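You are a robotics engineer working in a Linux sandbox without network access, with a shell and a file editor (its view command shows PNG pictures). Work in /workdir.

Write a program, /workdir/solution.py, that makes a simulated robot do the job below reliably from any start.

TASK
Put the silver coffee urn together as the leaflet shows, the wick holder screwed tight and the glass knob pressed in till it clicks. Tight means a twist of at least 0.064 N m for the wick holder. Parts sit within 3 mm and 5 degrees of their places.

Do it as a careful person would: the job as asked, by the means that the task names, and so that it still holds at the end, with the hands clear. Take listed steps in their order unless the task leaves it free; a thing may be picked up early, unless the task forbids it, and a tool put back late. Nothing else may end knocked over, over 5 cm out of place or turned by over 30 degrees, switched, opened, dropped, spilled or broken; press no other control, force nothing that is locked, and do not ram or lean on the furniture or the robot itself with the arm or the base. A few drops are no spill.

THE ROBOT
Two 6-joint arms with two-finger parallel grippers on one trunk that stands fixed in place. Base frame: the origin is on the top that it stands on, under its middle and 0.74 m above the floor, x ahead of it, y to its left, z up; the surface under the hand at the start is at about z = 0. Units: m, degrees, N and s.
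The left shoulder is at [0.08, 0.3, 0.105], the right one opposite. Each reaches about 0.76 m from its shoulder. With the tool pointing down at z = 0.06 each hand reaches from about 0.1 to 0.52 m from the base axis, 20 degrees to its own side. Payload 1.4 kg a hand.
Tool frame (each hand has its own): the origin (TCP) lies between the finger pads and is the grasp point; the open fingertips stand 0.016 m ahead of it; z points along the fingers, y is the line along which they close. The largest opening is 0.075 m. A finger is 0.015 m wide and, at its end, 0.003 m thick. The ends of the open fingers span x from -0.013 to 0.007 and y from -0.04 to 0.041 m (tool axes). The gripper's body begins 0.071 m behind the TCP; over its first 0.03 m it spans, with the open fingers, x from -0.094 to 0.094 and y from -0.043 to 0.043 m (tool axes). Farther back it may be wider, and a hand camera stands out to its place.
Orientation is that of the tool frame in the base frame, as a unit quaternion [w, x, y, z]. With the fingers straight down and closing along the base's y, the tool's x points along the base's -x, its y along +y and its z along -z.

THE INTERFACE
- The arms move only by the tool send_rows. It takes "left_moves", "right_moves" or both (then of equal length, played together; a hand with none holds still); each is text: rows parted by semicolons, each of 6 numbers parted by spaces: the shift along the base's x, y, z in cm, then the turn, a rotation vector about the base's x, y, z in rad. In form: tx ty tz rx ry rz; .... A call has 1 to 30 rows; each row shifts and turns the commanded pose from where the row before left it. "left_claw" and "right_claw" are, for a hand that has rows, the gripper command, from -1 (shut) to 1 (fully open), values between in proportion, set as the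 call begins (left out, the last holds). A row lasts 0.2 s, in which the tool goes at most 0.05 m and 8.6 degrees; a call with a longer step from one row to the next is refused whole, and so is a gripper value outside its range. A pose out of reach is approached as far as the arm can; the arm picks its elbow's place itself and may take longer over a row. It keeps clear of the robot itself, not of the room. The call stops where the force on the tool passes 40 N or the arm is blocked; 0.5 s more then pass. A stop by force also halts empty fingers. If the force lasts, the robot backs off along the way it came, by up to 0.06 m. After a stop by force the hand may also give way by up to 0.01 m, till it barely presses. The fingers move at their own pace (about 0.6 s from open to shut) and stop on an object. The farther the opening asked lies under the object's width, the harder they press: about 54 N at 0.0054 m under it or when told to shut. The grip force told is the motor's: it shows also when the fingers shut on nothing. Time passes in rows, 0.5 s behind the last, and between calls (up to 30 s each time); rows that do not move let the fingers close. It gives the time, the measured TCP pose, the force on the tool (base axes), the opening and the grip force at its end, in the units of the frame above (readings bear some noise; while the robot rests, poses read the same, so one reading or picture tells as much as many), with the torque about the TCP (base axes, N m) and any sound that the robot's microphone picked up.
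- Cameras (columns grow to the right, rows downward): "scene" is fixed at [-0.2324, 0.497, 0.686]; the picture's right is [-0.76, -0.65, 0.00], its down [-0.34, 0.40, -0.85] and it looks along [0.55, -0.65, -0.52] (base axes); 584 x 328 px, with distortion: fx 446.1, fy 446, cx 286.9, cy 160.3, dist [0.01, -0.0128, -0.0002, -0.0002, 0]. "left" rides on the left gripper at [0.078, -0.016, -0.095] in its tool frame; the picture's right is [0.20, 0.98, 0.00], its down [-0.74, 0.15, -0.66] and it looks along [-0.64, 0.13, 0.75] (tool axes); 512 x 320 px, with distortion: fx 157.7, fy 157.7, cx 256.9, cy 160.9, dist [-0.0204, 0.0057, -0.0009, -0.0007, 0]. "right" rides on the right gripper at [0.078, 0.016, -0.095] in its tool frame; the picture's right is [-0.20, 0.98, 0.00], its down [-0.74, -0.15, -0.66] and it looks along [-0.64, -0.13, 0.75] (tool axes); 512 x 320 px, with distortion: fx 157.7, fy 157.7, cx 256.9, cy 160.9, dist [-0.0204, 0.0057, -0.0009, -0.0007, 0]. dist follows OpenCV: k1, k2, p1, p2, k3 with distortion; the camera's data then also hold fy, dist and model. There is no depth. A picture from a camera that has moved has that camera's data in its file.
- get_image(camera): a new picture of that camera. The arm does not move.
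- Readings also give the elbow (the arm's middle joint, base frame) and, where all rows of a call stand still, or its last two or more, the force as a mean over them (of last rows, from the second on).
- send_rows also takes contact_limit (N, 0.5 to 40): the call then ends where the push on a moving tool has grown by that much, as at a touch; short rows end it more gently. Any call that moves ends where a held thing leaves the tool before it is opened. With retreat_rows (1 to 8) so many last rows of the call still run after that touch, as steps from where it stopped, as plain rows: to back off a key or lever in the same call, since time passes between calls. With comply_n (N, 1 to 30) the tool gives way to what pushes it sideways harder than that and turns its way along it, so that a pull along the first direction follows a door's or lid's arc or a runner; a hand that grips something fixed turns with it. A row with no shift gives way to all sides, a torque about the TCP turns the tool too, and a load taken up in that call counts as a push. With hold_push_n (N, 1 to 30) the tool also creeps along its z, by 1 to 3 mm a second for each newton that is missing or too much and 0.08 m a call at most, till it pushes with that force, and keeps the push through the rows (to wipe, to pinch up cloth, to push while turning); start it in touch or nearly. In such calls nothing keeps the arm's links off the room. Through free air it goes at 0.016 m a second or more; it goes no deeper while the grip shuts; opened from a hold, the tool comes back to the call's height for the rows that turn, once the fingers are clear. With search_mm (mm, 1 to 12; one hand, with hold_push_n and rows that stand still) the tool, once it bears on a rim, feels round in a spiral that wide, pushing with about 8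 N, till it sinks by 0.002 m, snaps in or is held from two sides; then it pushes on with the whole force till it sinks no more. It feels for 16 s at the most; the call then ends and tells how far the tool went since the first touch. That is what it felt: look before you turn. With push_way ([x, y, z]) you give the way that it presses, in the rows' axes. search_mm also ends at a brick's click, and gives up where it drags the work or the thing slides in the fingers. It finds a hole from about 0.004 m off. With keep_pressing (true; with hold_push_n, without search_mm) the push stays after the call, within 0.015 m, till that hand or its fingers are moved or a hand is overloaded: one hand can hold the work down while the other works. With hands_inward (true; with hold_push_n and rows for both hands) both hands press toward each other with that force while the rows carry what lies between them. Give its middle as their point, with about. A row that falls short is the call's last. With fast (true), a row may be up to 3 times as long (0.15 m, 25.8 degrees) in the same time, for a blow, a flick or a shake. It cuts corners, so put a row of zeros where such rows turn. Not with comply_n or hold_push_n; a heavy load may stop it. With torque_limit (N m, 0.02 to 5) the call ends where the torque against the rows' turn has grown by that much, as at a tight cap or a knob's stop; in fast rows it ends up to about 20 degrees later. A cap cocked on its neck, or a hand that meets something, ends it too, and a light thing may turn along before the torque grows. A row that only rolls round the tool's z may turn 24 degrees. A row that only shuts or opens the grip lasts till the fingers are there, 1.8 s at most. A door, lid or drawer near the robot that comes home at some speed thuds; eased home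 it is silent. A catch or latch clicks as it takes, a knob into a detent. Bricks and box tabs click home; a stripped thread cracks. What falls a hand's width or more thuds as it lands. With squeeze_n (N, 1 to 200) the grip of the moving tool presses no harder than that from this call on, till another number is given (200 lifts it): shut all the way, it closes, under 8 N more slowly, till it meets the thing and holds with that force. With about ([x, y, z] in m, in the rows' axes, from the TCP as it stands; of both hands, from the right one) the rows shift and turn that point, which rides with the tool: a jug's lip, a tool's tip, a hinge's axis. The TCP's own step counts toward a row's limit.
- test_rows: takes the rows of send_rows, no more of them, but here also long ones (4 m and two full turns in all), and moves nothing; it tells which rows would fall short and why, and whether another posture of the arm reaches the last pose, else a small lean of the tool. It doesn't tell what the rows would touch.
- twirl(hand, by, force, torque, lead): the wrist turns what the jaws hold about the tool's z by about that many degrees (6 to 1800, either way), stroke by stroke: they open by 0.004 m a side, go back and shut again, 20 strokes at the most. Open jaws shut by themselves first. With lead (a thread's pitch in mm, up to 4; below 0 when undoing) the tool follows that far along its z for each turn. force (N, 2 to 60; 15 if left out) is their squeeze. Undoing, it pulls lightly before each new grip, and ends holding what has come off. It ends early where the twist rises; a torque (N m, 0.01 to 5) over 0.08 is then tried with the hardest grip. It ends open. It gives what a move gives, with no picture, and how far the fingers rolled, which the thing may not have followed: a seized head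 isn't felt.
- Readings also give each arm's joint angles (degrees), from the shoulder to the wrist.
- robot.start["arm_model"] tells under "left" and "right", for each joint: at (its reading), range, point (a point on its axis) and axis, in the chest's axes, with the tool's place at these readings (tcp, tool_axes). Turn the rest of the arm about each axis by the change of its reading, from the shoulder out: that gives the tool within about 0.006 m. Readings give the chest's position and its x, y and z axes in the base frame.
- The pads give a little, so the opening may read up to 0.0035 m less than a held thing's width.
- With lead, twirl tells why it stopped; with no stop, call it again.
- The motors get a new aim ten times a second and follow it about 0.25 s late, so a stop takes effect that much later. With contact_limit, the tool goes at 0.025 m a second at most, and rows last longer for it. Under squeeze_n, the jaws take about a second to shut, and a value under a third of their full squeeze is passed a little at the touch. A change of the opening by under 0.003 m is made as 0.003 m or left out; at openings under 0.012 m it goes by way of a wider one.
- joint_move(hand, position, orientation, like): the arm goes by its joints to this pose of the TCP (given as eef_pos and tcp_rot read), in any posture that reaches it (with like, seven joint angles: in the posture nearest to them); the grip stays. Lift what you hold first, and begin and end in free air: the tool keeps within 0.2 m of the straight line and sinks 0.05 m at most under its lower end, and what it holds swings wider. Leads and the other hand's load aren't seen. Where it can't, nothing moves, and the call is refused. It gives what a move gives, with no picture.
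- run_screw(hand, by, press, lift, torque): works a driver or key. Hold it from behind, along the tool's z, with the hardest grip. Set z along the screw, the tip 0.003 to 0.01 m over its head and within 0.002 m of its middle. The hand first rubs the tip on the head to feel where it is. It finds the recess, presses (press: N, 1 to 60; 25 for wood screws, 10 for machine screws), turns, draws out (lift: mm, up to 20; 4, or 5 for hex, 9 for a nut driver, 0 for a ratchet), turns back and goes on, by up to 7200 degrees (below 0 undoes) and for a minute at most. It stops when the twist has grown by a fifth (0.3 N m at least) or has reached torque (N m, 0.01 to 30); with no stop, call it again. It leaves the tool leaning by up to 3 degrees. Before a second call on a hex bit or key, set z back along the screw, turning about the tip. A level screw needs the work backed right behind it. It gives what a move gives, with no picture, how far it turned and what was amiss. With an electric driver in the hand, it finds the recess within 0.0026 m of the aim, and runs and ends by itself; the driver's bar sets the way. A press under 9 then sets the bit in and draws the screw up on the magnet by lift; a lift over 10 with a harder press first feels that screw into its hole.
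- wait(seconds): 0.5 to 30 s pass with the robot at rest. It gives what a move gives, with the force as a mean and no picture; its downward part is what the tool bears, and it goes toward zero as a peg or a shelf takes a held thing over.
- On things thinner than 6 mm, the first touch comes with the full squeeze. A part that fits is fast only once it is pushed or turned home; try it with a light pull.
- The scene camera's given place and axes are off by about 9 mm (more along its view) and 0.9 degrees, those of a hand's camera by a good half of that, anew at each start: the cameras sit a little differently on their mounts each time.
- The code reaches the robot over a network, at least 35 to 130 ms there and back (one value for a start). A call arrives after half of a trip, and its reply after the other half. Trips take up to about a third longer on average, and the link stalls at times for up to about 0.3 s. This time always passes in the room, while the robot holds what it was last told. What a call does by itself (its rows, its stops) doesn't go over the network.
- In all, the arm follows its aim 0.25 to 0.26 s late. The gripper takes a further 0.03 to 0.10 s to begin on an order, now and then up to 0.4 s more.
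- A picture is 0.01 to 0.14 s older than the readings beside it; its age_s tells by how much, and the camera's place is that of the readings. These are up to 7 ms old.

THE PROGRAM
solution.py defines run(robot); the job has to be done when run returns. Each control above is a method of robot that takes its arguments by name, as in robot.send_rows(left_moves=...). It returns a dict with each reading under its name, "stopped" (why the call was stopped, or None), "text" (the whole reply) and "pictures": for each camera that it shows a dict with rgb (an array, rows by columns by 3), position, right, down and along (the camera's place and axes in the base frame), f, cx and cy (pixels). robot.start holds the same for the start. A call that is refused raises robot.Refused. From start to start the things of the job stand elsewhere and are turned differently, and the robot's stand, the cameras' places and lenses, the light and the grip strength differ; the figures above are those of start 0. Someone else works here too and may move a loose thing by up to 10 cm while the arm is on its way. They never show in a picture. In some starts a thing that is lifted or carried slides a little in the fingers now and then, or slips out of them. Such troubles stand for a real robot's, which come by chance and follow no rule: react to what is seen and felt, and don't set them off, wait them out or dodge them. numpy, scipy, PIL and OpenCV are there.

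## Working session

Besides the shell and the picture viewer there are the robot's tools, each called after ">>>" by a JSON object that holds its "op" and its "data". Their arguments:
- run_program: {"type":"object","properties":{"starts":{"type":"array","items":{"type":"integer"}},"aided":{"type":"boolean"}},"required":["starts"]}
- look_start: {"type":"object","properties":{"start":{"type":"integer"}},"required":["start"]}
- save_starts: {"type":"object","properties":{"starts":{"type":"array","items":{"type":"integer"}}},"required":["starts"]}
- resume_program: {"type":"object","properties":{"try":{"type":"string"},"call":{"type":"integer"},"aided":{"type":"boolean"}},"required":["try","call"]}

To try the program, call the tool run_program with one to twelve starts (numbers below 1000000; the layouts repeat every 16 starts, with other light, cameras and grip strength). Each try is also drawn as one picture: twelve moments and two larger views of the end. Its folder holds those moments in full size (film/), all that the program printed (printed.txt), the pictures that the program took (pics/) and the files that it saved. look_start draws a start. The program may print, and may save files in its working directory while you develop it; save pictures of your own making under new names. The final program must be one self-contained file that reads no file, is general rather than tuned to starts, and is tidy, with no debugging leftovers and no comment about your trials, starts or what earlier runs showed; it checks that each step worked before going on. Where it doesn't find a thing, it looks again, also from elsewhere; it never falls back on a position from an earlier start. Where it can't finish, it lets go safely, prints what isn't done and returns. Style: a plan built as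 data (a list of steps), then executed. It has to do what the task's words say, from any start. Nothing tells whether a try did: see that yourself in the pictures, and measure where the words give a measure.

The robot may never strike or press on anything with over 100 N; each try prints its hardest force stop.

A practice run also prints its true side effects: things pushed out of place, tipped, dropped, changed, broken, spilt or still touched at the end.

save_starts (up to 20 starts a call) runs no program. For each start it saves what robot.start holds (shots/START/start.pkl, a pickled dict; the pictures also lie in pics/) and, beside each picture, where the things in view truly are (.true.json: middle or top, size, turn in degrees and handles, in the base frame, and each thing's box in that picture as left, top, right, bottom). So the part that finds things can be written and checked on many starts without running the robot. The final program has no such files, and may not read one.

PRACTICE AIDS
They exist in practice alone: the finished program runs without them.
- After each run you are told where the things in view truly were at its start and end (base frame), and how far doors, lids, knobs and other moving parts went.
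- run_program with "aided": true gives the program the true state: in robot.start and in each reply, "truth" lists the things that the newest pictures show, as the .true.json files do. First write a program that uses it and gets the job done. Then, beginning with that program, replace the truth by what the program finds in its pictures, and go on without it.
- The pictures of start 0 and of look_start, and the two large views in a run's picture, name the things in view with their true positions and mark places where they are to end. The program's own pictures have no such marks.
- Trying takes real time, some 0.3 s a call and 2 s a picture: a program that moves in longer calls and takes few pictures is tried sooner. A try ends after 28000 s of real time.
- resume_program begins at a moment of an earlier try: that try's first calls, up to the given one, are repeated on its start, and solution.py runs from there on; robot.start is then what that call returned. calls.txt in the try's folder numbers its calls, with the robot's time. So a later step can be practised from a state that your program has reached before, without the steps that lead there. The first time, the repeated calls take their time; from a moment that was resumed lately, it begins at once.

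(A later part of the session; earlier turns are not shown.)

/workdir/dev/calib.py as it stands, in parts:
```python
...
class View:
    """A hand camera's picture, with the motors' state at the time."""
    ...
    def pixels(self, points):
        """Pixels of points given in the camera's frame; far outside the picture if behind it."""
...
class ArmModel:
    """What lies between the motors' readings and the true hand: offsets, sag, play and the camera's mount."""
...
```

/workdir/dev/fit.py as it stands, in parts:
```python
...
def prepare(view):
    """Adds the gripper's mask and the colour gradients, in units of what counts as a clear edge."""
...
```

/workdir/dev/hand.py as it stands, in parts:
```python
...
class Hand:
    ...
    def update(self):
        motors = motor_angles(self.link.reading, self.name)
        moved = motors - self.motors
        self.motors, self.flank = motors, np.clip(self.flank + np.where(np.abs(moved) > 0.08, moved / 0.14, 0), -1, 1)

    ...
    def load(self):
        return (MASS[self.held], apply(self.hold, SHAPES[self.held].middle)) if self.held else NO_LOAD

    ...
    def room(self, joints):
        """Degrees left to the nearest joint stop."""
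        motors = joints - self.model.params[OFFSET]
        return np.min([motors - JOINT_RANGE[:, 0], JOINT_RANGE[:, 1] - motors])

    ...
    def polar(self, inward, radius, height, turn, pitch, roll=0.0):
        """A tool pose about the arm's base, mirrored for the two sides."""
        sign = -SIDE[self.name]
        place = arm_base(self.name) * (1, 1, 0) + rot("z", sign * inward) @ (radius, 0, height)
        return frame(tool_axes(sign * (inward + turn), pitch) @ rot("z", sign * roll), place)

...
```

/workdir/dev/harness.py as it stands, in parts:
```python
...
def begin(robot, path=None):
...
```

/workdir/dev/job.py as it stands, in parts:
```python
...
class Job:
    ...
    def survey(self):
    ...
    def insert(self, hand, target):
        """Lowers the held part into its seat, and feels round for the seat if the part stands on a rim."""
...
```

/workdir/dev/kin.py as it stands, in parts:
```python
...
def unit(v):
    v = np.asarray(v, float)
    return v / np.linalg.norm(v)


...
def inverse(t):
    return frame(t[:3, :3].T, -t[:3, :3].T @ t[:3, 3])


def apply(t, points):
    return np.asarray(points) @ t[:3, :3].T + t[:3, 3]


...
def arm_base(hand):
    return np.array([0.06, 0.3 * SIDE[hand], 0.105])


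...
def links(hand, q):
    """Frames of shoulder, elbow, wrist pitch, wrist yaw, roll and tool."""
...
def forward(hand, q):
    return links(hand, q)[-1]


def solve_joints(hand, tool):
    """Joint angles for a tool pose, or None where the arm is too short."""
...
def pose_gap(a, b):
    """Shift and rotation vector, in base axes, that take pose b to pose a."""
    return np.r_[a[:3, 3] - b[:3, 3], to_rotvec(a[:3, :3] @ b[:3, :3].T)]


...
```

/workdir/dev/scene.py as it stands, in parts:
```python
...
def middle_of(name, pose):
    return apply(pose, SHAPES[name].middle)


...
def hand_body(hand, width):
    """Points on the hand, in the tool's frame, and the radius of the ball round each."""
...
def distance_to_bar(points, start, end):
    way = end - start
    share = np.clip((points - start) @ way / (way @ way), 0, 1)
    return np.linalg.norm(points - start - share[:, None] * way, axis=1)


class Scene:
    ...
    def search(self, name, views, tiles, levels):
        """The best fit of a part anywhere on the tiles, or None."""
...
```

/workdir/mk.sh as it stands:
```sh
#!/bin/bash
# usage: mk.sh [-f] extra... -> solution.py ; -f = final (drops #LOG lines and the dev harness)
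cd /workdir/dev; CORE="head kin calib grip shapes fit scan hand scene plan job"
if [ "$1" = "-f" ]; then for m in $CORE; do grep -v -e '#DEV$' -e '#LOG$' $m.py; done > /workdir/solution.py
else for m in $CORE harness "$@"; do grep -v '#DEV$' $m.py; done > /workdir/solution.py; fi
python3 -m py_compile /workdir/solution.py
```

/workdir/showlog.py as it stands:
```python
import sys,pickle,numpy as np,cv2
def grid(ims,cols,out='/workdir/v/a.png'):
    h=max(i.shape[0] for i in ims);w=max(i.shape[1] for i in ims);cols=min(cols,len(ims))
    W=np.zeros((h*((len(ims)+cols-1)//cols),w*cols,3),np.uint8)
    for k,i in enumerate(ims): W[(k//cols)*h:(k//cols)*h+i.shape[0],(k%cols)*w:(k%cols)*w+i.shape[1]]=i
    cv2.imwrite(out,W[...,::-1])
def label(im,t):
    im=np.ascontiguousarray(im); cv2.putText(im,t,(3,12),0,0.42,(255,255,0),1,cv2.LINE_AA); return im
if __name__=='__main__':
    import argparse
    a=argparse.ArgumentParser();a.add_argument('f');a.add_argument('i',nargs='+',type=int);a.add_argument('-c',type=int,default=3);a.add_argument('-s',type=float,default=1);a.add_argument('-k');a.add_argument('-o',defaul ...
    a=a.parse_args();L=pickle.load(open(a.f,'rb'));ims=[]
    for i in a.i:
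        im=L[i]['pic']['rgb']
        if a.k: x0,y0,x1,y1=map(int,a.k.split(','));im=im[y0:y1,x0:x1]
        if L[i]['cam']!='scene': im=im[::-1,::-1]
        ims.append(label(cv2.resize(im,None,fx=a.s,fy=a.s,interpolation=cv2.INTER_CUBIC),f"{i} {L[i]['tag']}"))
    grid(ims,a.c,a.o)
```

View /workdir/v/a.png

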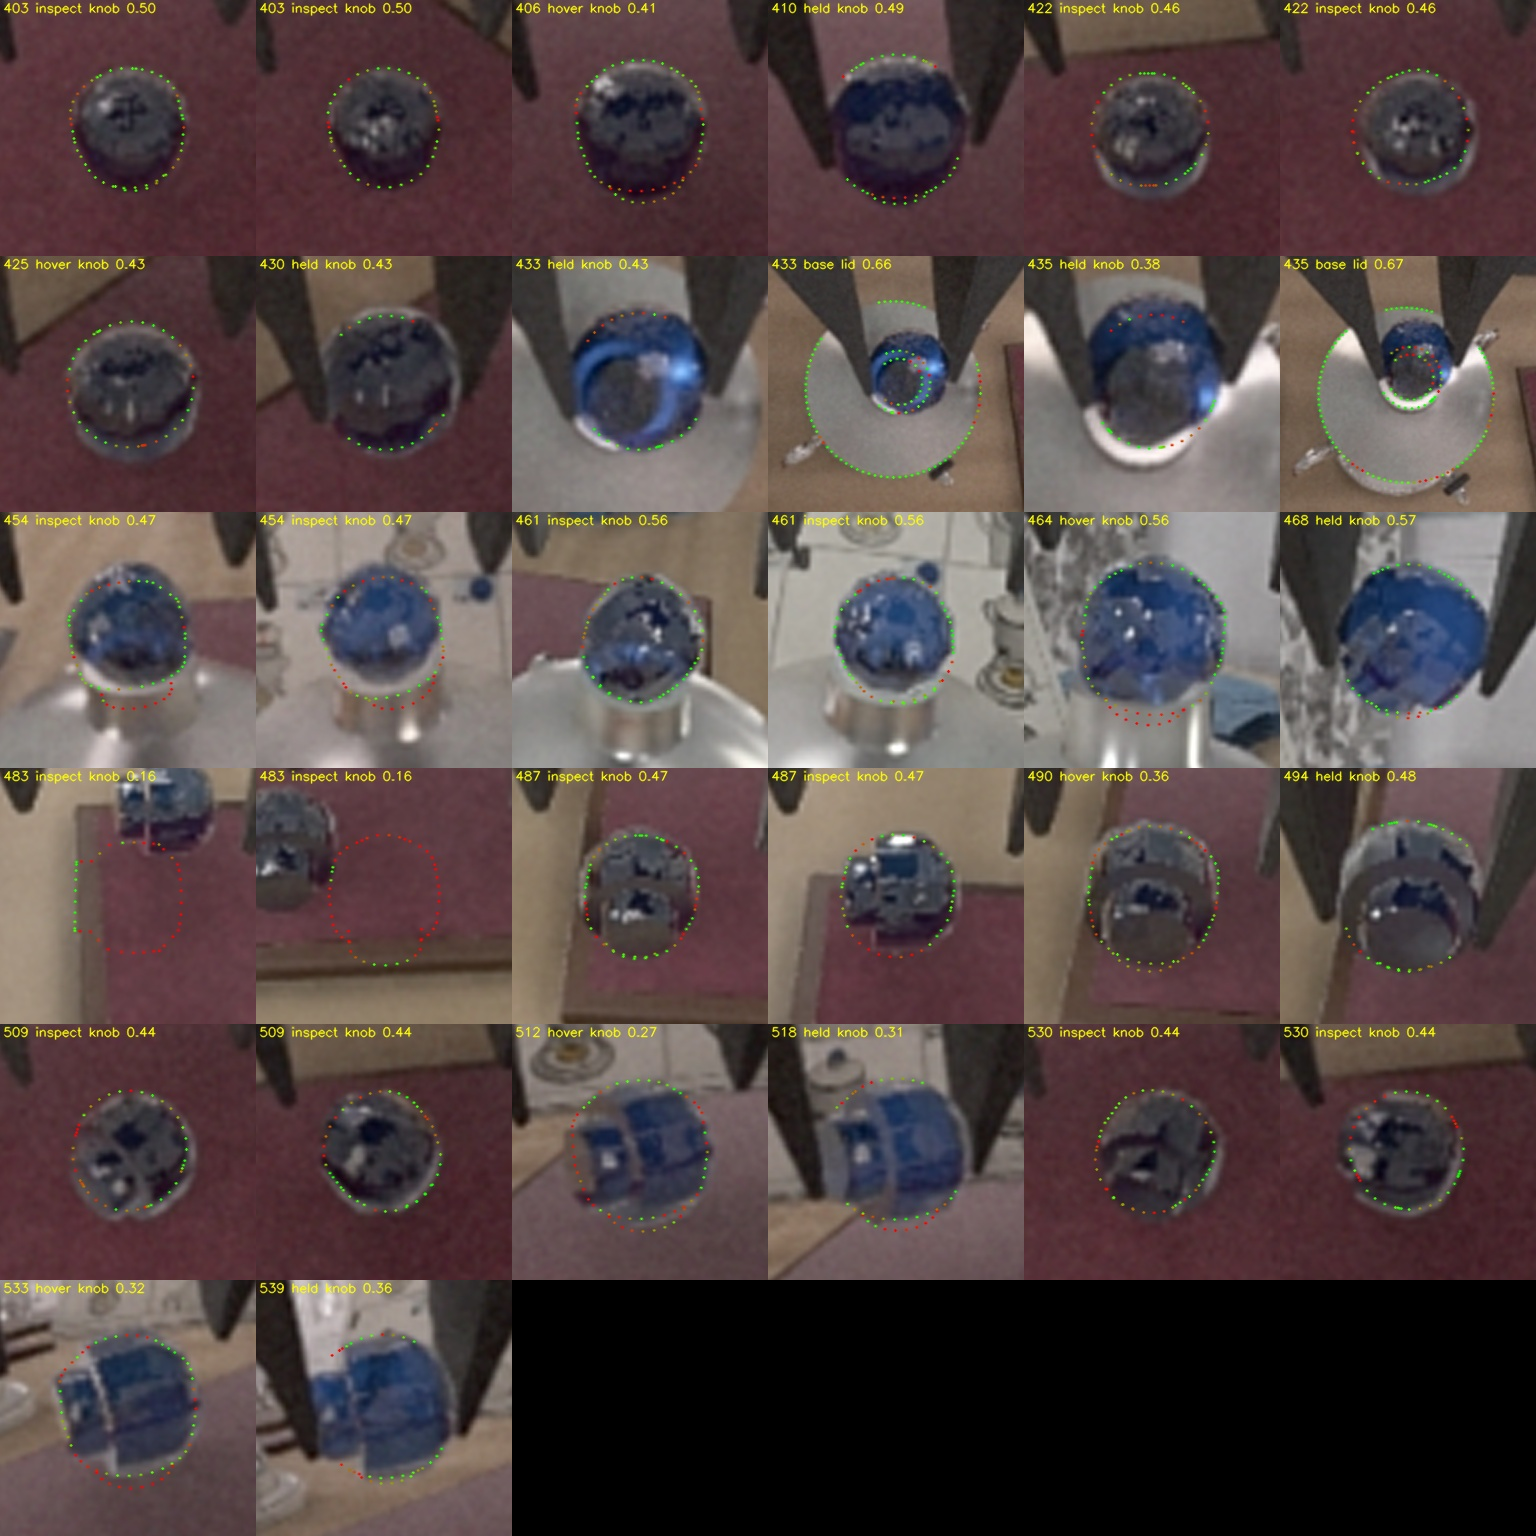

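```bash
cd /workdir && cat > lf.py <<'EOF'
"""load fits.pkl / survey.pkl as Views"""
import sys,pickle,glob; sys.path.insert(0,'dev')
import scene as _s, builtins
from plan import *
import scene, scan, fit as fitm
scene.note=lambda *a:None
np.set_printoptions(precision=1,suppress=True,linewidth=200,legacy='1.25')
def arms(run):
    S=pickle.load(open(run+'/survey.pkl','rb')); A={}
    for n,m in S['arms'].items():
        a=ArmModel.__new__(ArmModel); vars(a).update(m); A[n]=a
    return A,S
def mk(d,A):
    v=View.__new__(View); vars(v).update(d); v.arm=A[d['hand']]; return prepare(v)
def fits(run,name=None,tag=None,cal=None):
    A,_=arms(cal or run); out=[]
    with open(run+'/fits.pkl','rb') as f:
        while True:
            try: r=pickle.load(f)
            except EOFError: break
            if (name is None or r['name']==name) and (tag is None or r['tag'] in tag):
                r['views']=[mk(d,A) for d in r['views']]; r['run']=run; out.append(r)
    return out
def crop(v,img,c,h,size=192,interp=cv2.INTER_CUBIC):
    p=v.pixels(c); s=size/(2*h)
    A=np.array([[-s,0,size/2+s*p[0]],[0,-s,size/2+s*p[1]]])
    return cv2.warpAffine(img,A,(size,size),flags=interp),A
EOF
cat dev/calib.py | sed -n 1,75p
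cat > t30.py <<'EOF'
from lf import *
from showlog import grid
ims=[]
for run in ('runs/019_start37','runs/019_start38','runs/019_start41'):
    R=fits(run,'knob',('inspect',))
    for r in R[:1 if '38' in run else 6]:
        for v in r['views']:
            c=apply(inverse(v.pose),middle_of('knob',r['pose'])); h=0.026*v.focal[0]/c[2]
            f=cv2.GaussianBlur(v.rgb.astype(np.float32),(0,0),0.5)
            ch=(f[...,2]-f[...,0])/(f.sum(2)+30)
            g=np.uint8(np.clip((ch+0.25)/0.4,0,1)*255)
            ims+=[crop(v,(255*(v.rgb/255.)**.7).astype(np.uint8),c,h,160)[0],crop(v,np.dstack([g]*3),c,h,160)[0]]
grid(ims,8)
EOF
python3 t30.py
```

```text
from kin import *  #DEV

# ------------------------------------------------------------------ cameras
def camera_pose(picture):
    u, _, vt = np.linalg.svd(np.array([picture["right"], picture["down"], picture["along"]]).T)
    return frame(u @ vt, picture["position"])


class View:
    """A hand camera's picture, with the motors' state at the time."""

    def __init__(self, picture, arm, motors, flank, load, width):
        self.rgb = np.ascontiguousarray(picture["rgb"])
        self.size = np.array(self.rgb.shape[1::-1])
        self.focal = np.array([picture["f"], picture.get("fy", picture["f"])], float)
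        self.middle = np.array([picture["cx"], picture["cy"]], float) - 0.5
        self.dist = np.array(picture.get("dist", np.zeros(5)), float)
        self.arm, self.motors, self.flank, self.width = arm, motors, flank, width
        self.torques = gravity_torques(arm.name, motors, load)
        self.slack = np.zeros(6)
        self.hidden = np.zeros(self.rgb.shape[:2], bool)
        self.place()

    def place(self):
        self.joints = self.motors + self.arm.bend(self.torques, self.flank) + self.slack
        self.tool = self.arm.foot @ forward(self.arm.name, self.joints)
        self.pose = self.tool @ self.arm.mount

    def pixels(self, points):
        """Pixels of points given in the camera's frame; far outside the picture if behind it."""
        depth = np.maximum(points[..., 2], 1e-3)
        x, y = np.clip(points[..., 0] / depth, -9, 9), np.clip(points[..., 1] / depth, -9, 9)
        k1, k2, p1, p2, k3 = self.dist
        r2 = np.minimum(x * x + y * y, 4.5)
        radial = 1 + r2 * (k1 + r2 * (k2 + r2 * k3))
        u = x * radial + 2 * p1 * x * y + p2 * (r2 + 2 * x * x)
        v = y * radial + p1 * (r2 + 2 * y * y) + 2 * p2 * x * y
        return np.stack([u, v], -1) * self.focal + self.middle

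    def project(self, points):
        return self.pixels(apply(inverse(self.pose), points))

    def sees(self, pixels, border=2):
        inside = np.all((pixels >= border) & (pixels <= self.size - 1 - border), axis=-1)
        column, row = np.moveaxis(np.clip(np.rint(pixels), 0, self.size - 1).astype(int), -1, 0)
        return inside & ~self.hidden[row, column]


# --------------------------------------------------------- self-calibration
NO_LOAD = (0.0, (0.0, 0.0, 0.0))
OFFSET, MOUNT, SAG, PLAY, FOOT = (slice(k, k + 6) for k in range(0, 30, 6))
ARM_PRIOR = np.r_[np.zeros(12), 0, 0.045, 0.07, 0.28, 0.9, 0.55, 0.125, 0.02, 0.005, 0.02, 0.05, 0.025, np.zeros(6)]
ARM_SPREAD = np.r_[2, 0.6, 0.6, 2.5, 2, 3, 0.0035, 0.0025, 0.007, [0.006] * 3, 1e-4, 0.025, 0.03, 0.1, 0.3, 0.3, [0.025] * 6, [0.008] * 3, 0.005, 0.005, 1e-5]
JOINT_SLACK = np.array([0.04, 0.025, 0.025, 0.04, 0.05, 0.04])


class ArmModel:
    """What lies between the motors' readings and the true hand: offsets, sag, play and the camera's mount."""

    def __init__(self, name, start):
        self.name = name
        self.drawn_mount = inverse(tool_reading(start, name)) @ camera_pose(start["pictures"][name])
        self.params = ARM_PRIOR.copy()

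    @property
    def mount(self):
        error = self.params[MOUNT]
        return self.drawn_mount @ frame(from_rotvec(error[3:]), error[:3])

    @property
    def foot(self):
        error, base = self.params[FOOT], arm_base(self.name)
        return frame(from_rotvec(error[3:]), base + error[:3]) @ frame(None, -base)

    def bend(self, torques, flank):
```

View /workdir/v/a.png

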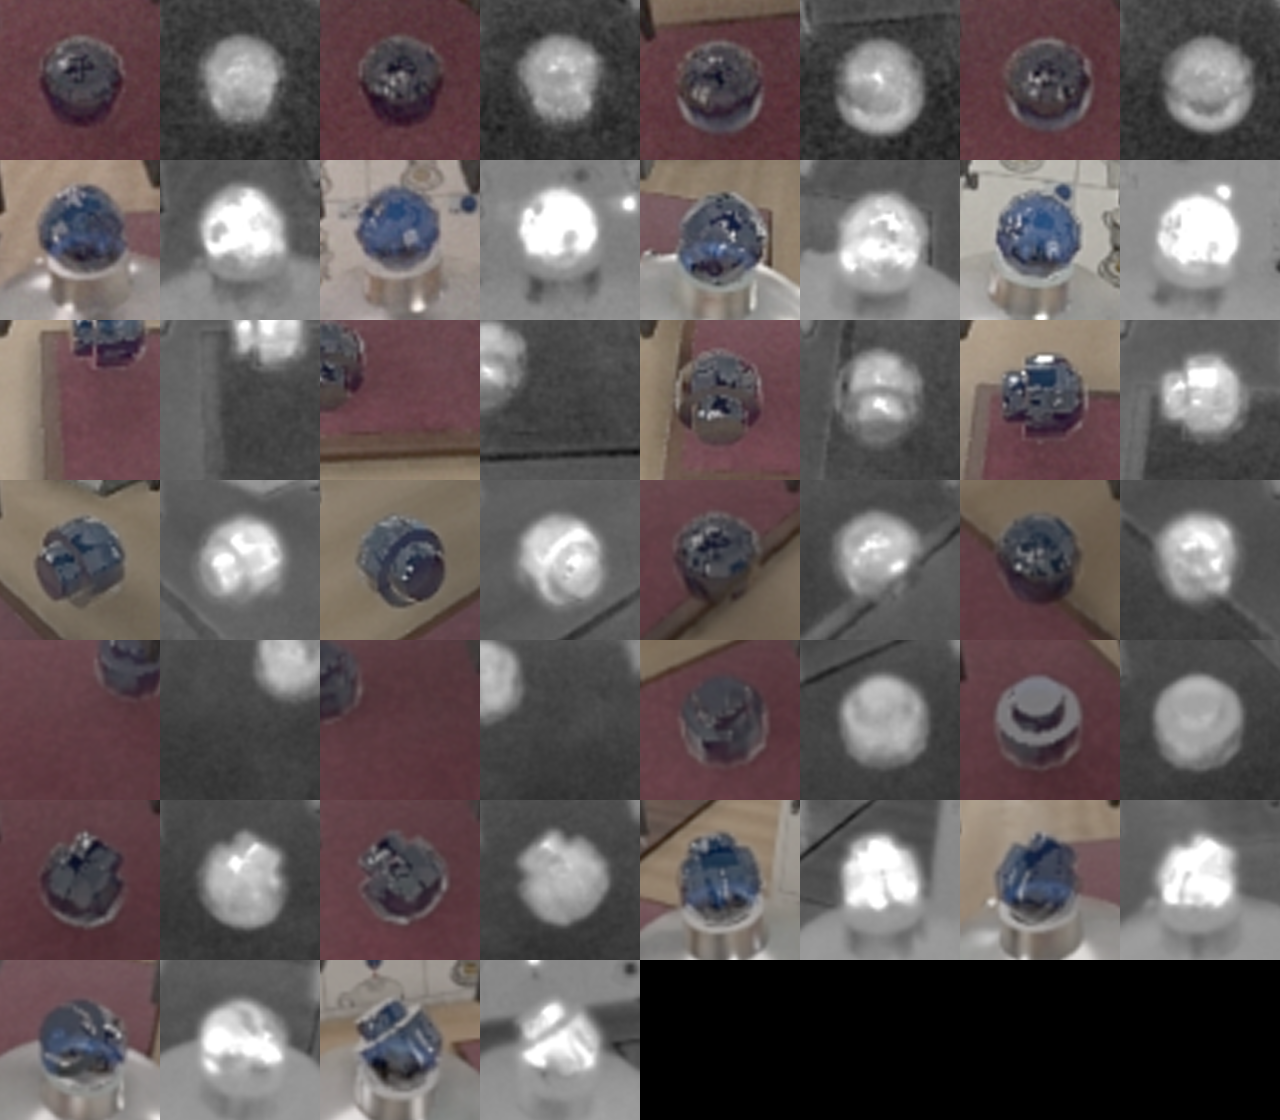

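```bash
cd /workdir && sed -n 183,273p runs/019_start41/log.txt | grep -v -e '^\[[0-9]* [0-9]*s\]  *gap' -e CHECKPOINT -e 'base lid' | cut -c1-190 | head -48; python3 - <<'EOF'
import json,glob
for s in (3,6,12):
    for f in glob.glob(f'/workdir/shots/{s}/**/*.true.json',recursive=True)[:3]:
        for t in json.load(open(f)) if isinstance(json.load(open(f)),list) else json.load(open(f)).get('things',[]):
            if 'knob' in t['name']: print(s,t)
EOF
```

```text
[375 667s] inspect knob score 0.46 [37. 47.] at [ 252.9 -263.4 3. ] tilt 14.8 moved [-1.6 -2.8 1.8] [-9. 6.3 -2.1] true@375 [ 258. -262. 22.] yaw -178.0 tilt 0
[375 667s] grasp knob right [ 29.1 -29. 151.1 39.8 -29.8 -56.3] pitch 20
[378 673s] hover knob score 0.45 [45.] at [ 253.4 -264.1 3.5] tilt 15.0 moved [ 0.5 -0.7 0.6] [-0.1 -0.1 -0. ] true@378 [ 258. -262. 22.] yaw -178.0 tilt 0
[382 679s] held knob score 0.59 [59.] at [-0.5 -0.2 25.8] tilt 176.7 moved [-3.8 -0.2 0.9] [ 0.2 -16.5 -0. ] 
[382 679s] TROUBLE place knob the right hand can't set the knob down
[383 679s]   true@383 [ 257. -263. 39.] yaw -178.0 tilt 0
[385 682s] placing knob 0.34 [ 26.4 13.5 111.4 52.2 0.7 3.7]
[397 706s] inspect knob score 0.04 [4. 5.] at [ 321.9 -175.9 5. ] tilt 2.1 moved [ 3.9 -1.6 2.1] [ 1.9 -0.6 0.1] true@397 [ 363. -163. 22.] yaw -28.0 tilt 180
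[397 706s] search knob [0.47, 0.47, 0.48, 0.18, 0.11] 0.47 [ 355.8 -159.4 3. ] 10.1
[401 712s] inspect knob score 0.53 [37. 59.] at [ 360.1 -157.1 4.5] tilt 32.4 moved [4.3 2.3 1.5] [ 9.7 -20.7 2.2] true@401 [ 363. -163. 22.] yaw -28.0 tilt 180
[401 712s] grasp knob right [ 21.8 -11.8 150.9 -5.6 8.8 8.3] pitch 15
[404 720s] hover knob score 0.38 [38.] at [ 360.4 -157.4 4.7] tilt 32.5 moved [ 0.3 -0.2 0.2] [ 0. -0.1 -0. ] true@404 [ 363. -163. 22.] yaw -28.0 tilt 180
[408 726s] held knob score 0.54 [54.] at [-0.8 -0.5 25.7] tilt 179.3 moved [-3.4 -0.5 0.5] [ 0. -15.5 -0. ] 
[408 726s] placing knob 0.31 [ 26.6 17.3 107. 56.6 0.4 3.4]
[421 752s] inspect knob score 0.42 [34. 42.] at [ 317.6 -177.9 3.2] tilt 8.1 moved [-0.4 -2.4 0.1] [-5.4 6.1 -4.3] true@421 [ 329. -179. 22.] yaw -39.0 tilt 126
[421 752s] search knob [0.4, 0.43, 0.09] 0.43 [ 319.8 -177.8 1.1] 2.3
[421 752s] grasp knob right [ 26.2 5.6 120.9 41.9 1.6 9.5] pitch 20
[424 759s] hover knob score 0.36 [36.] at [ 317.7 -178.7 3.3] tilt 8.0 moved [ 0.1 -0.8 0.1] [-0. -0.1 0. ] true@424 [ 329. -179. 22.] yaw -39.0 tilt 126
[430 771s] held knob score 0.55 [55.] at [ 3.2 -0.6 24.7] tilt 159.6 moved [-1. -0.6 -0.7] [ 0.1 0.3 -0. ] 
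[430 771s] placing knob 1.32 [68.7 25.9 56.2 77.5 -0.9 -4.1]
[433 776s] held knob score 0.48 [48.] at [ 3.4 -1.8 24.9] tilt 158.7 moved [ 0.1 -1.2 0.2] [ 0.5 0.9 -0.2] 
[435 779s] held knob score 0.54 [54.] at [ 3.2 -1.8 25. ] tilt 157.6 moved [-0.2 -0.1 0.1] [ 0.3 1.1 -0.1] 
[443 802s] LEFT knob [0. 0. 0.] 1.5
[450 810s] inspect knob score 0.47 [48. 36.] at [217.3 87.5 173.8] tilt 23.8 moved [ 4. -1.3 0.7] [ -2.9 -23.3 -0.5] true@450 [219. 88. 189.] yaw -1.0 tilt 133
[450 810s] SEAT knob [ 0.5 -0.1 1.2] tilt 24.8 true@450 [219. 88. 189.] yaw -1.0 tilt 133 | true@450 [219. 87. 162.] yaw -62.0 tilt 0
[450 810s] TROUBLE place knob the knob doesn't sit right
[451 810s]   true@451 [219. 88. 189.] yaw -1.0 tilt 133
[456 823s] inspect knob score 0.47 [46. 37.] at [220. 84.7 176.8] tilt 39.1 moved [ 2.7 -2.8 3. ] [-11.4 -12.7 -5.5] true@456 [219. 88. 189.] yaw -1.0 tilt 133
[456 823s] SEAT knob [ 1. -0.1 2.4] tilt 40.1 true@456 [219. 88. 189.] yaw -1.0 tilt 133 | true@456 [219. 87. 162.] yaw -62.0 tilt 0
[456 823s] grasp knob left [-78.8 -36.7 128.2 43.7 44.5 35.2] pitch 20
[459 829s] hover knob score 0.39 [39.] at [220.1 86. 177.2] tilt 39.2 moved [0. 1.3 0.4] [-0. -0. 0.] true@459 [219. 88. 189.] yaw -1.0 tilt 133
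[464 838s] held knob score 0.50 [50.] at [ 1.3 1.1 27.1] tilt 176.2 moved [-3.2 1.1 1.1] [ -0.2 -16.3 0. ] 
[464 838s] TROUBLE place knob the left hand can't set the knob down
[465 838s]   true@465 [219. 88. 208.] yaw -1.0 tilt 134
[465 838s] placing knob 0.17 [ -7.2 -12.3 135.8 52.3 -0.9 -8.3]
[478 864s] inspect knob score 0.48 [42. 47.] at [240.3 278.9 1.9] tilt 5.4 moved [ 4.2 -4. -3.8] [ 0.4 5.8 -3. ] true@478 [253. 276. 21.] yaw 118.0 tilt 90
[478 864s] grasp knob left [ -6.7 -16.7 139.9 46.8 0.4 3.5] pitch 15
[481 871s] hover knob score 0.36 [36.] at [240.4 278.4 1.9] tilt 5.3 moved [ 0.1 -0.5 0. ] [-0. -0.1 0. ] true@481 [253. 276. 21.] yaw 118.0 tilt 90
[486 880s] held knob score 0.48 [48.] at [-0.3 0.5 25.6] tilt 179.3 moved [-3.7 0.5 0.4] [ 0. -15.7 -0. ] 
[486 880s] TROUBLE place knob the left hand can't set the knob down
[487 880s]   true@487 [252. 277. 38.] yaw 119.0 tilt 90
[489 882s] placing knob 0.29 [ -4.5 -7.3 132.8 54.7 -0.2 4.7]
[502 906s] inspect knob score 0.45 [39. 44.] at [242.5 290.8 19. ] tilt 89.8 moved [ 7.3 8.7 16.6] [ 62.8 -65.1 -17.9] true@502 [243. 283. 22.] yaw 122.0 tilt 90
[502 906s] grasp knob left [-64.8 -26.5 163.5 48.4 39.7 -81. ] pitch 50
[506 920s] hover knob score 0.46 [46.] at [242.7 292.3 18.9] tilt 89.8 moved [ 0.2 1.5 -0.2] [-0. 0. -0.1] true@506 [243. 283. 22.] yaw 122.0 tilt 90
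[512 934s] held knob score 0.41 [41.] at [ 9.9 0.5 22.6] tilt 129.3 moved [-1.2 0.5 1.2] [ 0. 0.1 -0. ] 
[512 934s] placing knob 1.46 [-57.6 -40.2 126.8 42.5 5.3 5.1]
[515 943s] held knob score 0.45 [45.] at [ 8.4 0.9 23.5] tilt 133.0 moved [-1.5 0.4 0.8] [ 0.1 -3.7 -0.1] 
3 {'name': 'glass knob', 'centre': [0.328, -0.161, 0.022], 'size': [0.027, 0.027, 0.027], 'yaw': 34.0, 'tilt': 0, 'foot_top_z': [0.008, 0.035], 'box': [399, 220, 414, 235]}
3 {'name': 'glass knob', 'centre': [0.328, -0.161, 0.022], 'size': [0.027, 0.027, 0.027], 'yaw': 34.0, 'tilt': 0, 'foot_top_z': [0.008, 0.035], 'box': [363, 2, 401, 41]}
3 {'name': 'glass knob', 'centre': [0.328, -0.161, 0.022], 'size': [0.027, 0.027, 0.027], 'yaw': 34.0, 'tilt': 0, 'foot_top_z': [0.008, 0.035]}
6 {'name': 'glass knob', 'centre': [0.43, -0.177, 0.014], 'size': [0.027, 0.027, 0.027], 'yaw': -91.0, 'tilt': 90, 'foot_top_z': [-0.002, 0.03], 'box': [392, 170, 403, 180]}
6 {'name': 'glass knob', 'centre': [0.43, -0.177, 0.014], 'size': [0.027, 0.027, 0.027], 'yaw': -91.0, 'tilt': 90, 'foot_top_z': [-0.002, 0.03], 'box': [334, 104, 356, 126]}
6 {'name': 'glass knob', 'centre': [0.43, -0.177, 0.014], 'size': [0.027, 0.027, 0.027], 'yaw': -91.0, 'tilt': 90, 'foot_top_z': [-0.002, 0.03]}
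12 {'name': 'glass knob', 'centre': [0.127, -0.226, 0.014], 'size': [0.027, 0.027, 0.027], 'yaw': -125.0, 'tilt': 53, 'foot_top_z': [-0.007, 0.035], 'box': [342, 159, 348, 166]}
12 {'name': 'glass knob', 'centre': [0.127, -0.226, 0.014], 'size': [0.027, 0.027, 0.027], 'yaw': -125.0, 'tilt': 53, 'foot_top_z': [-0.007, 0.035]}
12 {'name': 'glass knob', 'centre': [0.127, -0.226, 0.014], 'size': [0.027, 0.027, 0.027], 'yaw': -125.0, 'tilt': 53, 'foot_top_z': [-0.007, 0.035]}
```

```bash
cd /workdir && cat > t31.py <<'EOF'
from lf import *
from showlog import grid
ims=[]
for run,calls in (('runs/019_start37',(487,512,533,539,403)),('runs/019_start41',(401,421,506,530)),('runs/019_start38',(412,))):
    for r in fits(run,'knob'):
        if r['call'] not in calls: continue
        v=r['views'][-1]; eye=v.arm.mount if r['tag']=='held' else v.pose
        c=apply(inverse(eye),middle_of('knob',r['pose'])); h=0.02*v.focal[0]/c[2]*1.15
        im=crop(v,(255*(v.rgb/255.)**.6).astype(np.uint8),c,h,320,cv2.INTER_LANCZOS4)[0]; cv2.putText(im,'%d %.0fmm'%(r['call'],np.linalg.norm(c)*1000),(3,14),0,.5,(255,255,0)); ims.append(im)
grid(ims,5)
EOF
python3 t31.py
```

```text
(no output)
```

View /workdir/v/a.png

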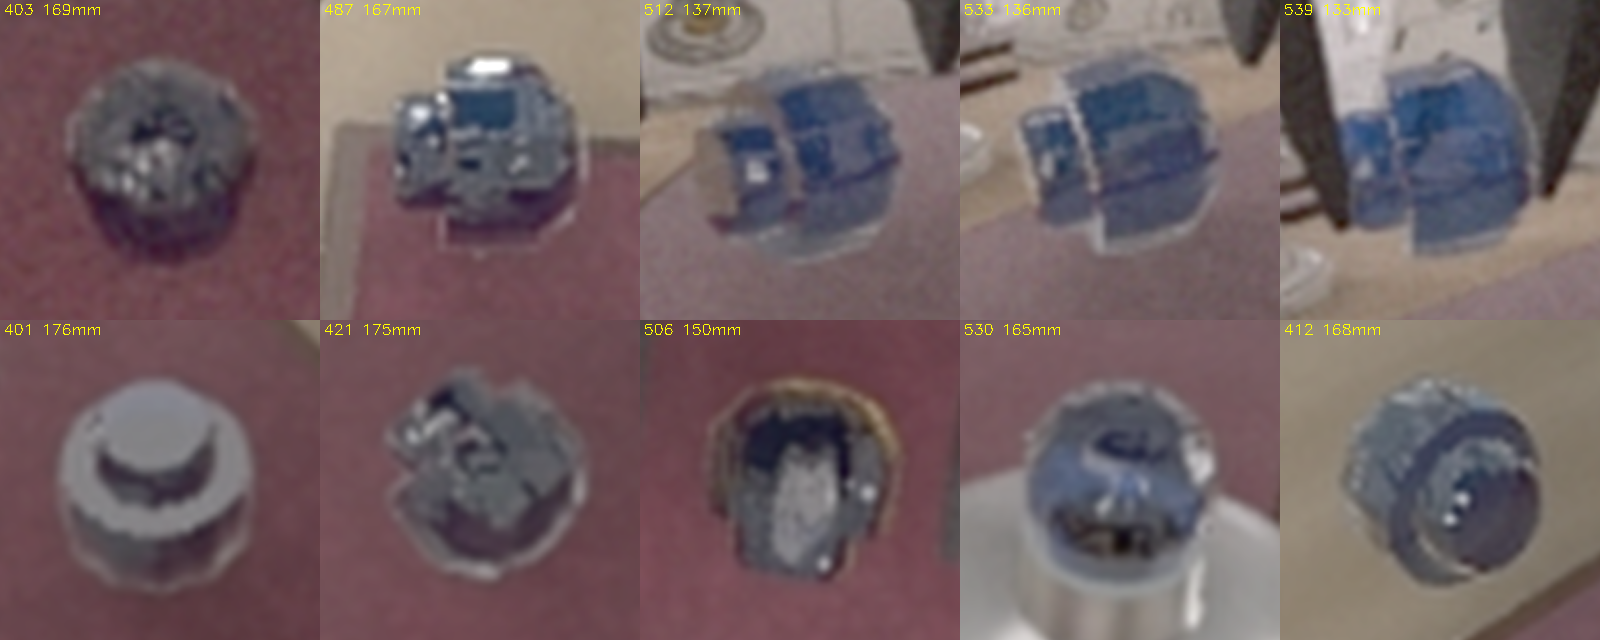

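```bash
cd /workdir
cat > dev/x5.py <<'EOF'
def run(robot):
    job, _ = begin(robot)
    rng = np.random.default_rng(int(1e4 * abs(robot.start['left_eef_pos'][0] + robot.start['right_eef_pos'][1])))
    out = []
    for hand in job.hands:
        q0 = hand.motors
        for k in range(260):
            inward = rng.uniform(-40, 100); z = rng.uniform(0.01, 0.1) if rng.random() < .6 else rng.uniform(0.1, 0.28); turn = rng.uniform(-80, 80) * rng.random(); pitch = rng.uniform(-35, 75); roll = rng.normal(0, 8)
            poses = [hand.polar(inward, r, z, turn, pitch, roll) for r in np.arange(0.40, 0.04, -0.01)]
            qs = [solve_joints(hand.name, p) for p in poses]
            ok = [q is not None and hand.room(q) > 1 for q in qs]
            if not any(ok): continue
            i = ok.index(True); j = i
            while j + 1 < len(ok) and ok[j + 1]: j += 1
            if j - i < 2: continue
            path = [forward(hand.name, q) for q in np.linspace(q0, qs[i], 9)[1:]] + [poses[j]]
            prev = forward(hand.name, q0); rows = []
            for p in path:
                rows.append(' '.join('%.5f' % x for x in pose_gap(p, prev) * np.repeat([100, 1], 3))); prev = p
            try: r = robot.test_rows(**{hand.name + '_moves': ';'.join(rows)})
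            except robot.Refused as e: r = {'text': 'REFUSED ' + str(e)}
            out.append((hand.name, poses[i], poses[j], r['text']))
        pickle.dump(out, open('probe.pkl', 'wb'))
EOF
./mk.sh x5
```

```text
(no output)
```

>>> {"op": "run_program", "data": {"starts": [3,32]}}

```text
start 3: the program ran to its end; ended at 49 s after 453 calls; force stops 0; side effects: none; picture: runs/020_start3/film.png
truly, at the start (base frame, m): urn plinth middle [0.262, 0.094, 0.007], turned -22.0 degrees; spirit burner middle [0.229, 0.235, 0.023], turned -18.0 degrees; urn stand middle [0.208, 0.345, 0.039], turned 100.0 degrees; urn pot middle [0.36, 0.336, 0.052], turned -180.0 degrees; pump stem middle [0.37, -0.23, 0.053], turned -90.0 degrees; coffee basket middle [0.249, -0.1, 0.024], turned -81.0 degrees; spreader plate middle [0.253, -0.199, 0.015], turned 14.0 degrees; urn lid middle [0.355, -0.085, 0.025], turned -90.0 degrees; wick holder middle [0.321, 0.216, 0.019], turned -166.0 degrees; glass knob middle [0.328, -0.161, 0.022], turned 34.0 degrees; pot board middle [0.305, 0.315, 0.004], turned -90.0 degrees; folded t-shirt middle [0.565, -0.36, 0.031], turned 91.0 degrees; folded t-shirt middle [0.555, -0.364, 0.01], turned 89.0 degrees; basket board middle [0.305, -0.145, 0.004], turned -90.0 degrees; sailboat t-shirt middle [0.296, -0.497, 0.032], its own corners (two of the hem, then the upper outer ends) [[0.3, -0.576, 0.001], [0.292, -0.504, 0.001], [0.394, -0.448, 0.001], [0.219, -0.552, 0.001]], the middle of its top edge [0.318, -0.413, 0.005], 21% lying open; napkin holder middle [0.558, 0.47, 0.011], turned -90.0 degrees
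truly, at the end (base frame, m): urn plinth middle [0.262, 0.094, 0.007], turned -22.0 degrees; spirit burner middle [0.229, 0.235, 0.023], turned -18.0 degrees; urn stand middle [0.208, 0.345, 0.039], turned 100.0 degrees; urn pot middle [0.36, 0.336, 0.052], turned -180.0 degrees; pump stem middle [0.37, -0.23, 0.053], turned -90.0 degrees; coffee basket middle [0.249, -0.1, 0.024], turned -81.0 degrees; spreader plate middle [0.253, -0.199, 0.015], turned 14.0 degrees; urn lid middle [0.355, -0.085, 0.025], turned -90.0 degrees; wick holder middle [0.321, 0.216, 0.019], turned -166.0 degrees; glass knob middle [0.328, -0.161, 0.022], turned 34.0 degrees; pot board middle [0.305, 0.315, 0.004], turned -90.0 degrees; folded t-shirt middle [0.565, -0.36, 0.031], turned 91.0 degrees; folded t-shirt middle [0.555, -0.364, 0.01], turned 89.0 degrees; basket board middle [0.305, -0.145, 0.004], turned -90.0 degrees; sailboat t-shirt middle [0.296, -0.497, 0.032], its own corners (two of the hem, then the upper outer ends) [[0.3, -0.576, 0.001], [0.292, -0.504, 0.001], [0.394, -0.448, 0.001], [0.219, -0.552, 0.001]], the middle of its top edge [0.318, -0.413, 0.005], 21% lying open; napkin holder middle [0.558, 0.47, 0.011], turned -90.0 degrees

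start 32: the program ran to its end; ended at 55 s after 442 calls; force stops 0; side effects: none; picture: runs/020_start32/film.png
truly, at the start (base frame, m): urn plinth middle [0.275, -0.305, 0.007], turned -84.0 degrees; spirit burner middle [0.354, -0.181, 0.023], turned 178.0 degrees; urn stand middle [0.229, -0.038, 0.039], turned -82.0 degrees; urn pot middle [0.338, -0.06, 0.052], turned -172.0 degrees; pump stem middle [0.317, -0.656, 0.053], turned 57.0 degrees; coffee basket middle [0.206, -0.429, 0.024], turned -108.0 degrees; spreader plate middle [0.196, -0.568, 0.014], turned -47.0 degrees; urn lid middle [0.355, -0.485, 0.025], turned -90.0 degrees; wick holder middle [0.286, -0.202, 0.019], turned -72.0 degrees; glass knob middle [0.291, -0.571, 0.022], turned 28.0 degrees; red napkin middle [0.315, 0.264, 0.022], its own corners [[0.302, 0.245, 0.001], [0.382, 0.198, 0.009], [0.361, 0.274, 0.041], [0.213, 0.362, 0.001]], 22% lying open; gallery rail middle [0.57, 0.316, 0.021], turned 0.0 degrees; gallery rail middle [0.57, 0.273, 0.021], turned 0.0 degrees; gallery rail middle [0.57, 0.359, 0.021], turned 0.0 degrees; gallery rail middle [0.57, 0.23, 0.021], turned 0.0 degrees; basket board middle [0.305, -0.545, 0.004], turned -90.0 degrees
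truly, at the end (base frame, m): urn plinth middle [0.275, -0.305, 0.007], turned -84.0 degrees; spirit burner middle [0.354, -0.181, 0.023], turned 178.0 degrees; urn stand middle [0.229, -0.038, 0.039], turned -82.0 degrees; urn pot middle [0.338, -0.06, 0.052], turned -172.0 degrees; pump stem middle [0.317, -0.656, 0.053], turned 57.0 degrees; coffee basket middle [0.206, -0.429, 0.024], turned -108.0 degrees; spreader plate middle [0.196, -0.568, 0.014], turned -47.0 degrees; urn lid middle [0.355, -0.485, 0.025], turned -90.0 degrees; wick holder middle [0.286, -0.202, 0.019], turned -72.0 degrees; glass knob middle [0.291, -0.571, 0.022], turned 28.0 degrees; red napkin middle [0.315, 0.264, 0.022], its own corners [[0.302, 0.245, 0.001], [0.382, 0.198, 0.009], [0.361, 0.274, 0.041], [0.213, 0.362, 0.001]], 22% lying open; gallery rail middle [0.57, 0.316, 0.021], turned 0.0 degrees; gallery rail middle [0.57, 0.273, 0.021], turned 0.0 degrees; gallery rail middle [0.57, 0.359, 0.021], turned 0.0 degrees; gallery rail middle [0.57, 0.23, 0.021], turned 0.0 degrees; basket board middle [0.305, -0.545, 0.004], turned -90.0 degrees
```

```bash
cd /workdir && cat > t32.py <<'EOF'
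from lf import *
import re,collections
P=pickle.load(open('runs/020_start3/probe.pkl','rb'))+pickle.load(open('runs/020_start32/probe.pkl','rb'))
C=collections.Counter(re.sub(r'[-\d.]+','#',p[3])[:230] for p in P)
for k,v in C.most_common(6): print(v,k)
print([p[3] for p in P if 'body' in p[3]][0])
EOF
python3 t32.py
```

```text
252 right hand would fall short: row # (row #: the arm would meet the robot's body; short by # m and # degrees; no clear posture reaches the last pose from here)
250 left hand would fall short: row # (row #: the arm would meet the robot's body; short by # m and # degrees; no clear posture reaches the last pose from here)
222 every row is in reach
58 right hand would fall short: row # (row #: the arm would meet the robot's body; short by # m and # degrees; no clear posture reaches the last pose from here; it does with the tool turned by [#, #, #] degrees about the base axes)
47 left hand would fall short: row # (row #: the arm would meet the robot's body; short by # m and # degrees; no clear posture reaches the last pose from here; it does with the tool turned by [#, #, #] degrees about the base axes)
16 left hand would fall short: row #, # (row #: the arm would meet the robot's body; short by # m and # degrees; no clear posture reaches the last pose from here)
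left hand would fall short: row 9 (row 9: the arm would meet the robot's body; short by 0.09 m and 0.0 degrees; no clear posture reaches the last pose from here)
```

```bash
cd /workdir && cat > t32.py <<'EOF'
from lf import *
import re,collections
from scipy.optimize import least_squares
P=pickle.load(open('runs/020_start3/probe.pkl','rb'))+pickle.load(open('runs/020_start32/probe.pkl','rb'))
A,_=arms('runs/019_start37')
class H: pass
D=[];OK=[]
for n,a,b,t in P:
    m=re.search(r'short: row 9 \(row 9: the arm would meet the robot.s body; short by ([\d.]+) m',t)
    if m:
        s=float(m.group(1)); L=np.linalg.norm(a[:3,3]-b[:3,3])
        if s>L-0.002: continue
        p=b.copy(); p[:3,3]+=unit(a[:3,3]-b[:3,3])*s; D.append((n,p,solve_joints(n,p)))
    elif 'every' in t: OK.append((n,b,solve_joints(n,b)))
print(len(D),len(OK))
def g(n,p,q):
    h=H(); h.model=H(); h.model.mount=A[n].drawn_mount
    body,rad=hand_body(h,0.075); c=apply(p,body); base=arm_base(n)
    d1=distance_to_bar(c,base,links(n,q)[1][:3,3])-rad-0.04; d2=distance_to_bar(c,base,base*(1,1,0))-rad-0.055; d3=np.hypot(c[:,0],c[:,1])-rad-0.055
    return d1.min(),d2.min(),d3.min(),d1.argmin()-len(c),d2.argmin()-len(c)
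G=np.array([g(*d) for d in D]); m=G[:,:3].min(1)*1000
print(np.percentile(m,[0,5,25,50,75,95,100]))
GO=np.array([g(*d) for d in OK]); print('ok',np.percentile(GO[:,:3].min(1)*1000,[0,5,25,50]))
for k in np.argsort(-m)[::len(m)//30]: print(D[k][0][0],G[k,:3]*1000,G[k,3:],D[k][2],D[k][1][:3,3]*1000)
pickle.dump((D,OK),open('v/selfc.pkl','wb'))
EOF
python3 t32.py
```

```text
615 222
[-75.8 -30.2   0.7   8.5  16.4  27.5  57.6]
ok [-11.1  -1.1  18.9  41.9]
l [ 83.   57.6 113. ] [-1. -5.] [-58.3 -37.4 160.8   9.2  15.8  11.1] [218.8 113.5  38.4]
l [ 57.4  35.5 139.8] [-5. -5.] [-46.9 -33.9 153.4  27.1  10.7  15.4] [219.1 158.4  32.3]
r [40.8 25.8 61.9] [-5. -5.] [ 93.5 -70.6 153.7  29.1 -33.7  -5.3] [ 137.1 -105.8  159.9]
r [ 43.7  24.2 241.4] [-5. -5.] [ -0.8 -60.9 159.8  23.4   2.2  -0.1] [ 280.  -296.6   88.7]
l [37.3 22.3 74.1] [-5. -5.] [-111.   -62.8  151.1   45.3   66.9   33. ] [151.  136.7 155.3]
l [ 37.8  20.9 257. ] [-5. -5.] [ -5.4 -35.2 149.5  31.6   0.4 -10.6] [274.7 289.   51.5]
r [ 41.8  18.8 236.2] [-5. -5.] [ -2.5 -53.6 160.   25.    2.4  -5.9] [ 271.  -297.6   58.6]
l [ 32.4  17.3 286.2] [-5. -5.] [ 43.4 -36.3 147.4  38.6  -3.7   8.5] [215.  423.2  56.8]
l [ 16.2  16.2 140.3] [ -5. -62.] [-38.   -8.6 137.8  69.8  -3.9  14. ] [117.8 227.1  45.4]
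l [23.9 14.7 29.9] [-5. -5.] [-74.7   1.2 133.9  59.7  -0.   -1.1] [ 96.9 168.1  16.7]
l [ 39.6  13.4 192.9] [-5. -5.] [-27.9 -61.1 162.2  24.3   6.4  -3.2] [255.4 220.3  69.5]
r [ 16.9  12.5 152.5] [ -5. -30.] [ 38.2 -22.6 140.   69.2  -4.   32. ] [ 159.4 -266.2   56.7]
l [26.8 11.8 48.7] [-5. -5.] [-69.1 -16.3 137.8  51.5   0.2   1.1] [121.2 139.2  37.8]
r [ 25.9  10.9 308. ] [-5. -5.] [-36.7 -21.5 138.   53.7   3.6  22.4] [ 192.4 -406.6   50.5]
r [ 24.9   9.7 140.5] [-26. -26.] [ 34.8 -33.4 148.   58.1  10.3  49.7] [ 164.5 -231.4   32.5]
r [ 15.9   9.  107.9] [-5. -5.] [ 54.  -26.5 133.3  64.7   0.2   0.8] [ 145.8 -181.9   83.8]
r [ 22.9   7.9 160.9] [-86. -86.] [  4.5 -41.9 142.4  67.5  -6.2 -41. ] [ 172.3 -280.3   71.9]
r [21.5  6.5 49.9] [-5. -5.] [106.  -55.1 137.5  51.5 -20.8  -2.3] [  67.3 -117.1  157. ]
l [  5.5  25.7 239.4] [-5. -5.] [  9.8 -15.5 130.4  76.6  -0.7  -1.6] [164.6 317.1  83.9]
r [  4.5  26.6 218.7] [-5. -5.] [ 11.2 -14.4 130.2  76.9  -0.4   7.9] [ 165.1 -286.5   83.2]
l [ 16.5   3.7 171.6] [  -5. -143.] [ -8.1 -40.8 140.   73.5   2.4  23.7] [146.9 276.7  80.8]
r [ 2.8 31.8 92. ] [-5. -5.] [ 57.6  -9.7 129.9  78.9   0.8   8.4] [ 115.8 -219.5   80.9]
l [ 16.3   1.6 131.1] [-5. -5.] [-37.2 -35.4 137.8  61.5 -12.4 -31.9] [172.  198.7  83.8]
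r [ 13.2   0.7 193.5] [-5. -5.] [ 19.8 -31.3 141.5  64.6   2.1  33.7] [ 177.8 -277.2   58.8]
r [14.7 -0.3 89. ] [-1. -1.] [ 97.4 -63.5 166.9  40.4 -54.9 -61.8] [ 155.  -148.3   49.8]
l [ 36.2  -1.7 203.5] [-5. -5.] [-14.9 -41.2 160.8  28.5 -16.6 -26.2] [228.2 225.5  11.3]
l [ -3.3  19.6 120.5] [-5. -5.] [-52.4 -24.  133.7  78.9   1.    4.5] [111.  233.2  88.9]
r [  9.   -6.  170.1] [-1. -1.] [ 27.2 -73.3 173.1  24.3 -21.5 -34.7] [ 251.  -244.2   34.8]
l [  3.8 -11.   79.8] [-5. -5.] [-67.8 -39.3 142.9  60.5   3.   14.6] [106.8 178.7  66.8]
l [189.8 218.6 -24.4] [-5. -5.] [-96.9  26.7  91.6  51.7  -2.2 -23.9] [ 24.9 -83.4  33.4]
r [ 93.7 131.9 -43.8] [-5. -5.] [ 88.8  12.5 101.1  74.5  -2.4  15.9] [ 84.3 -50.2  88.3]
```

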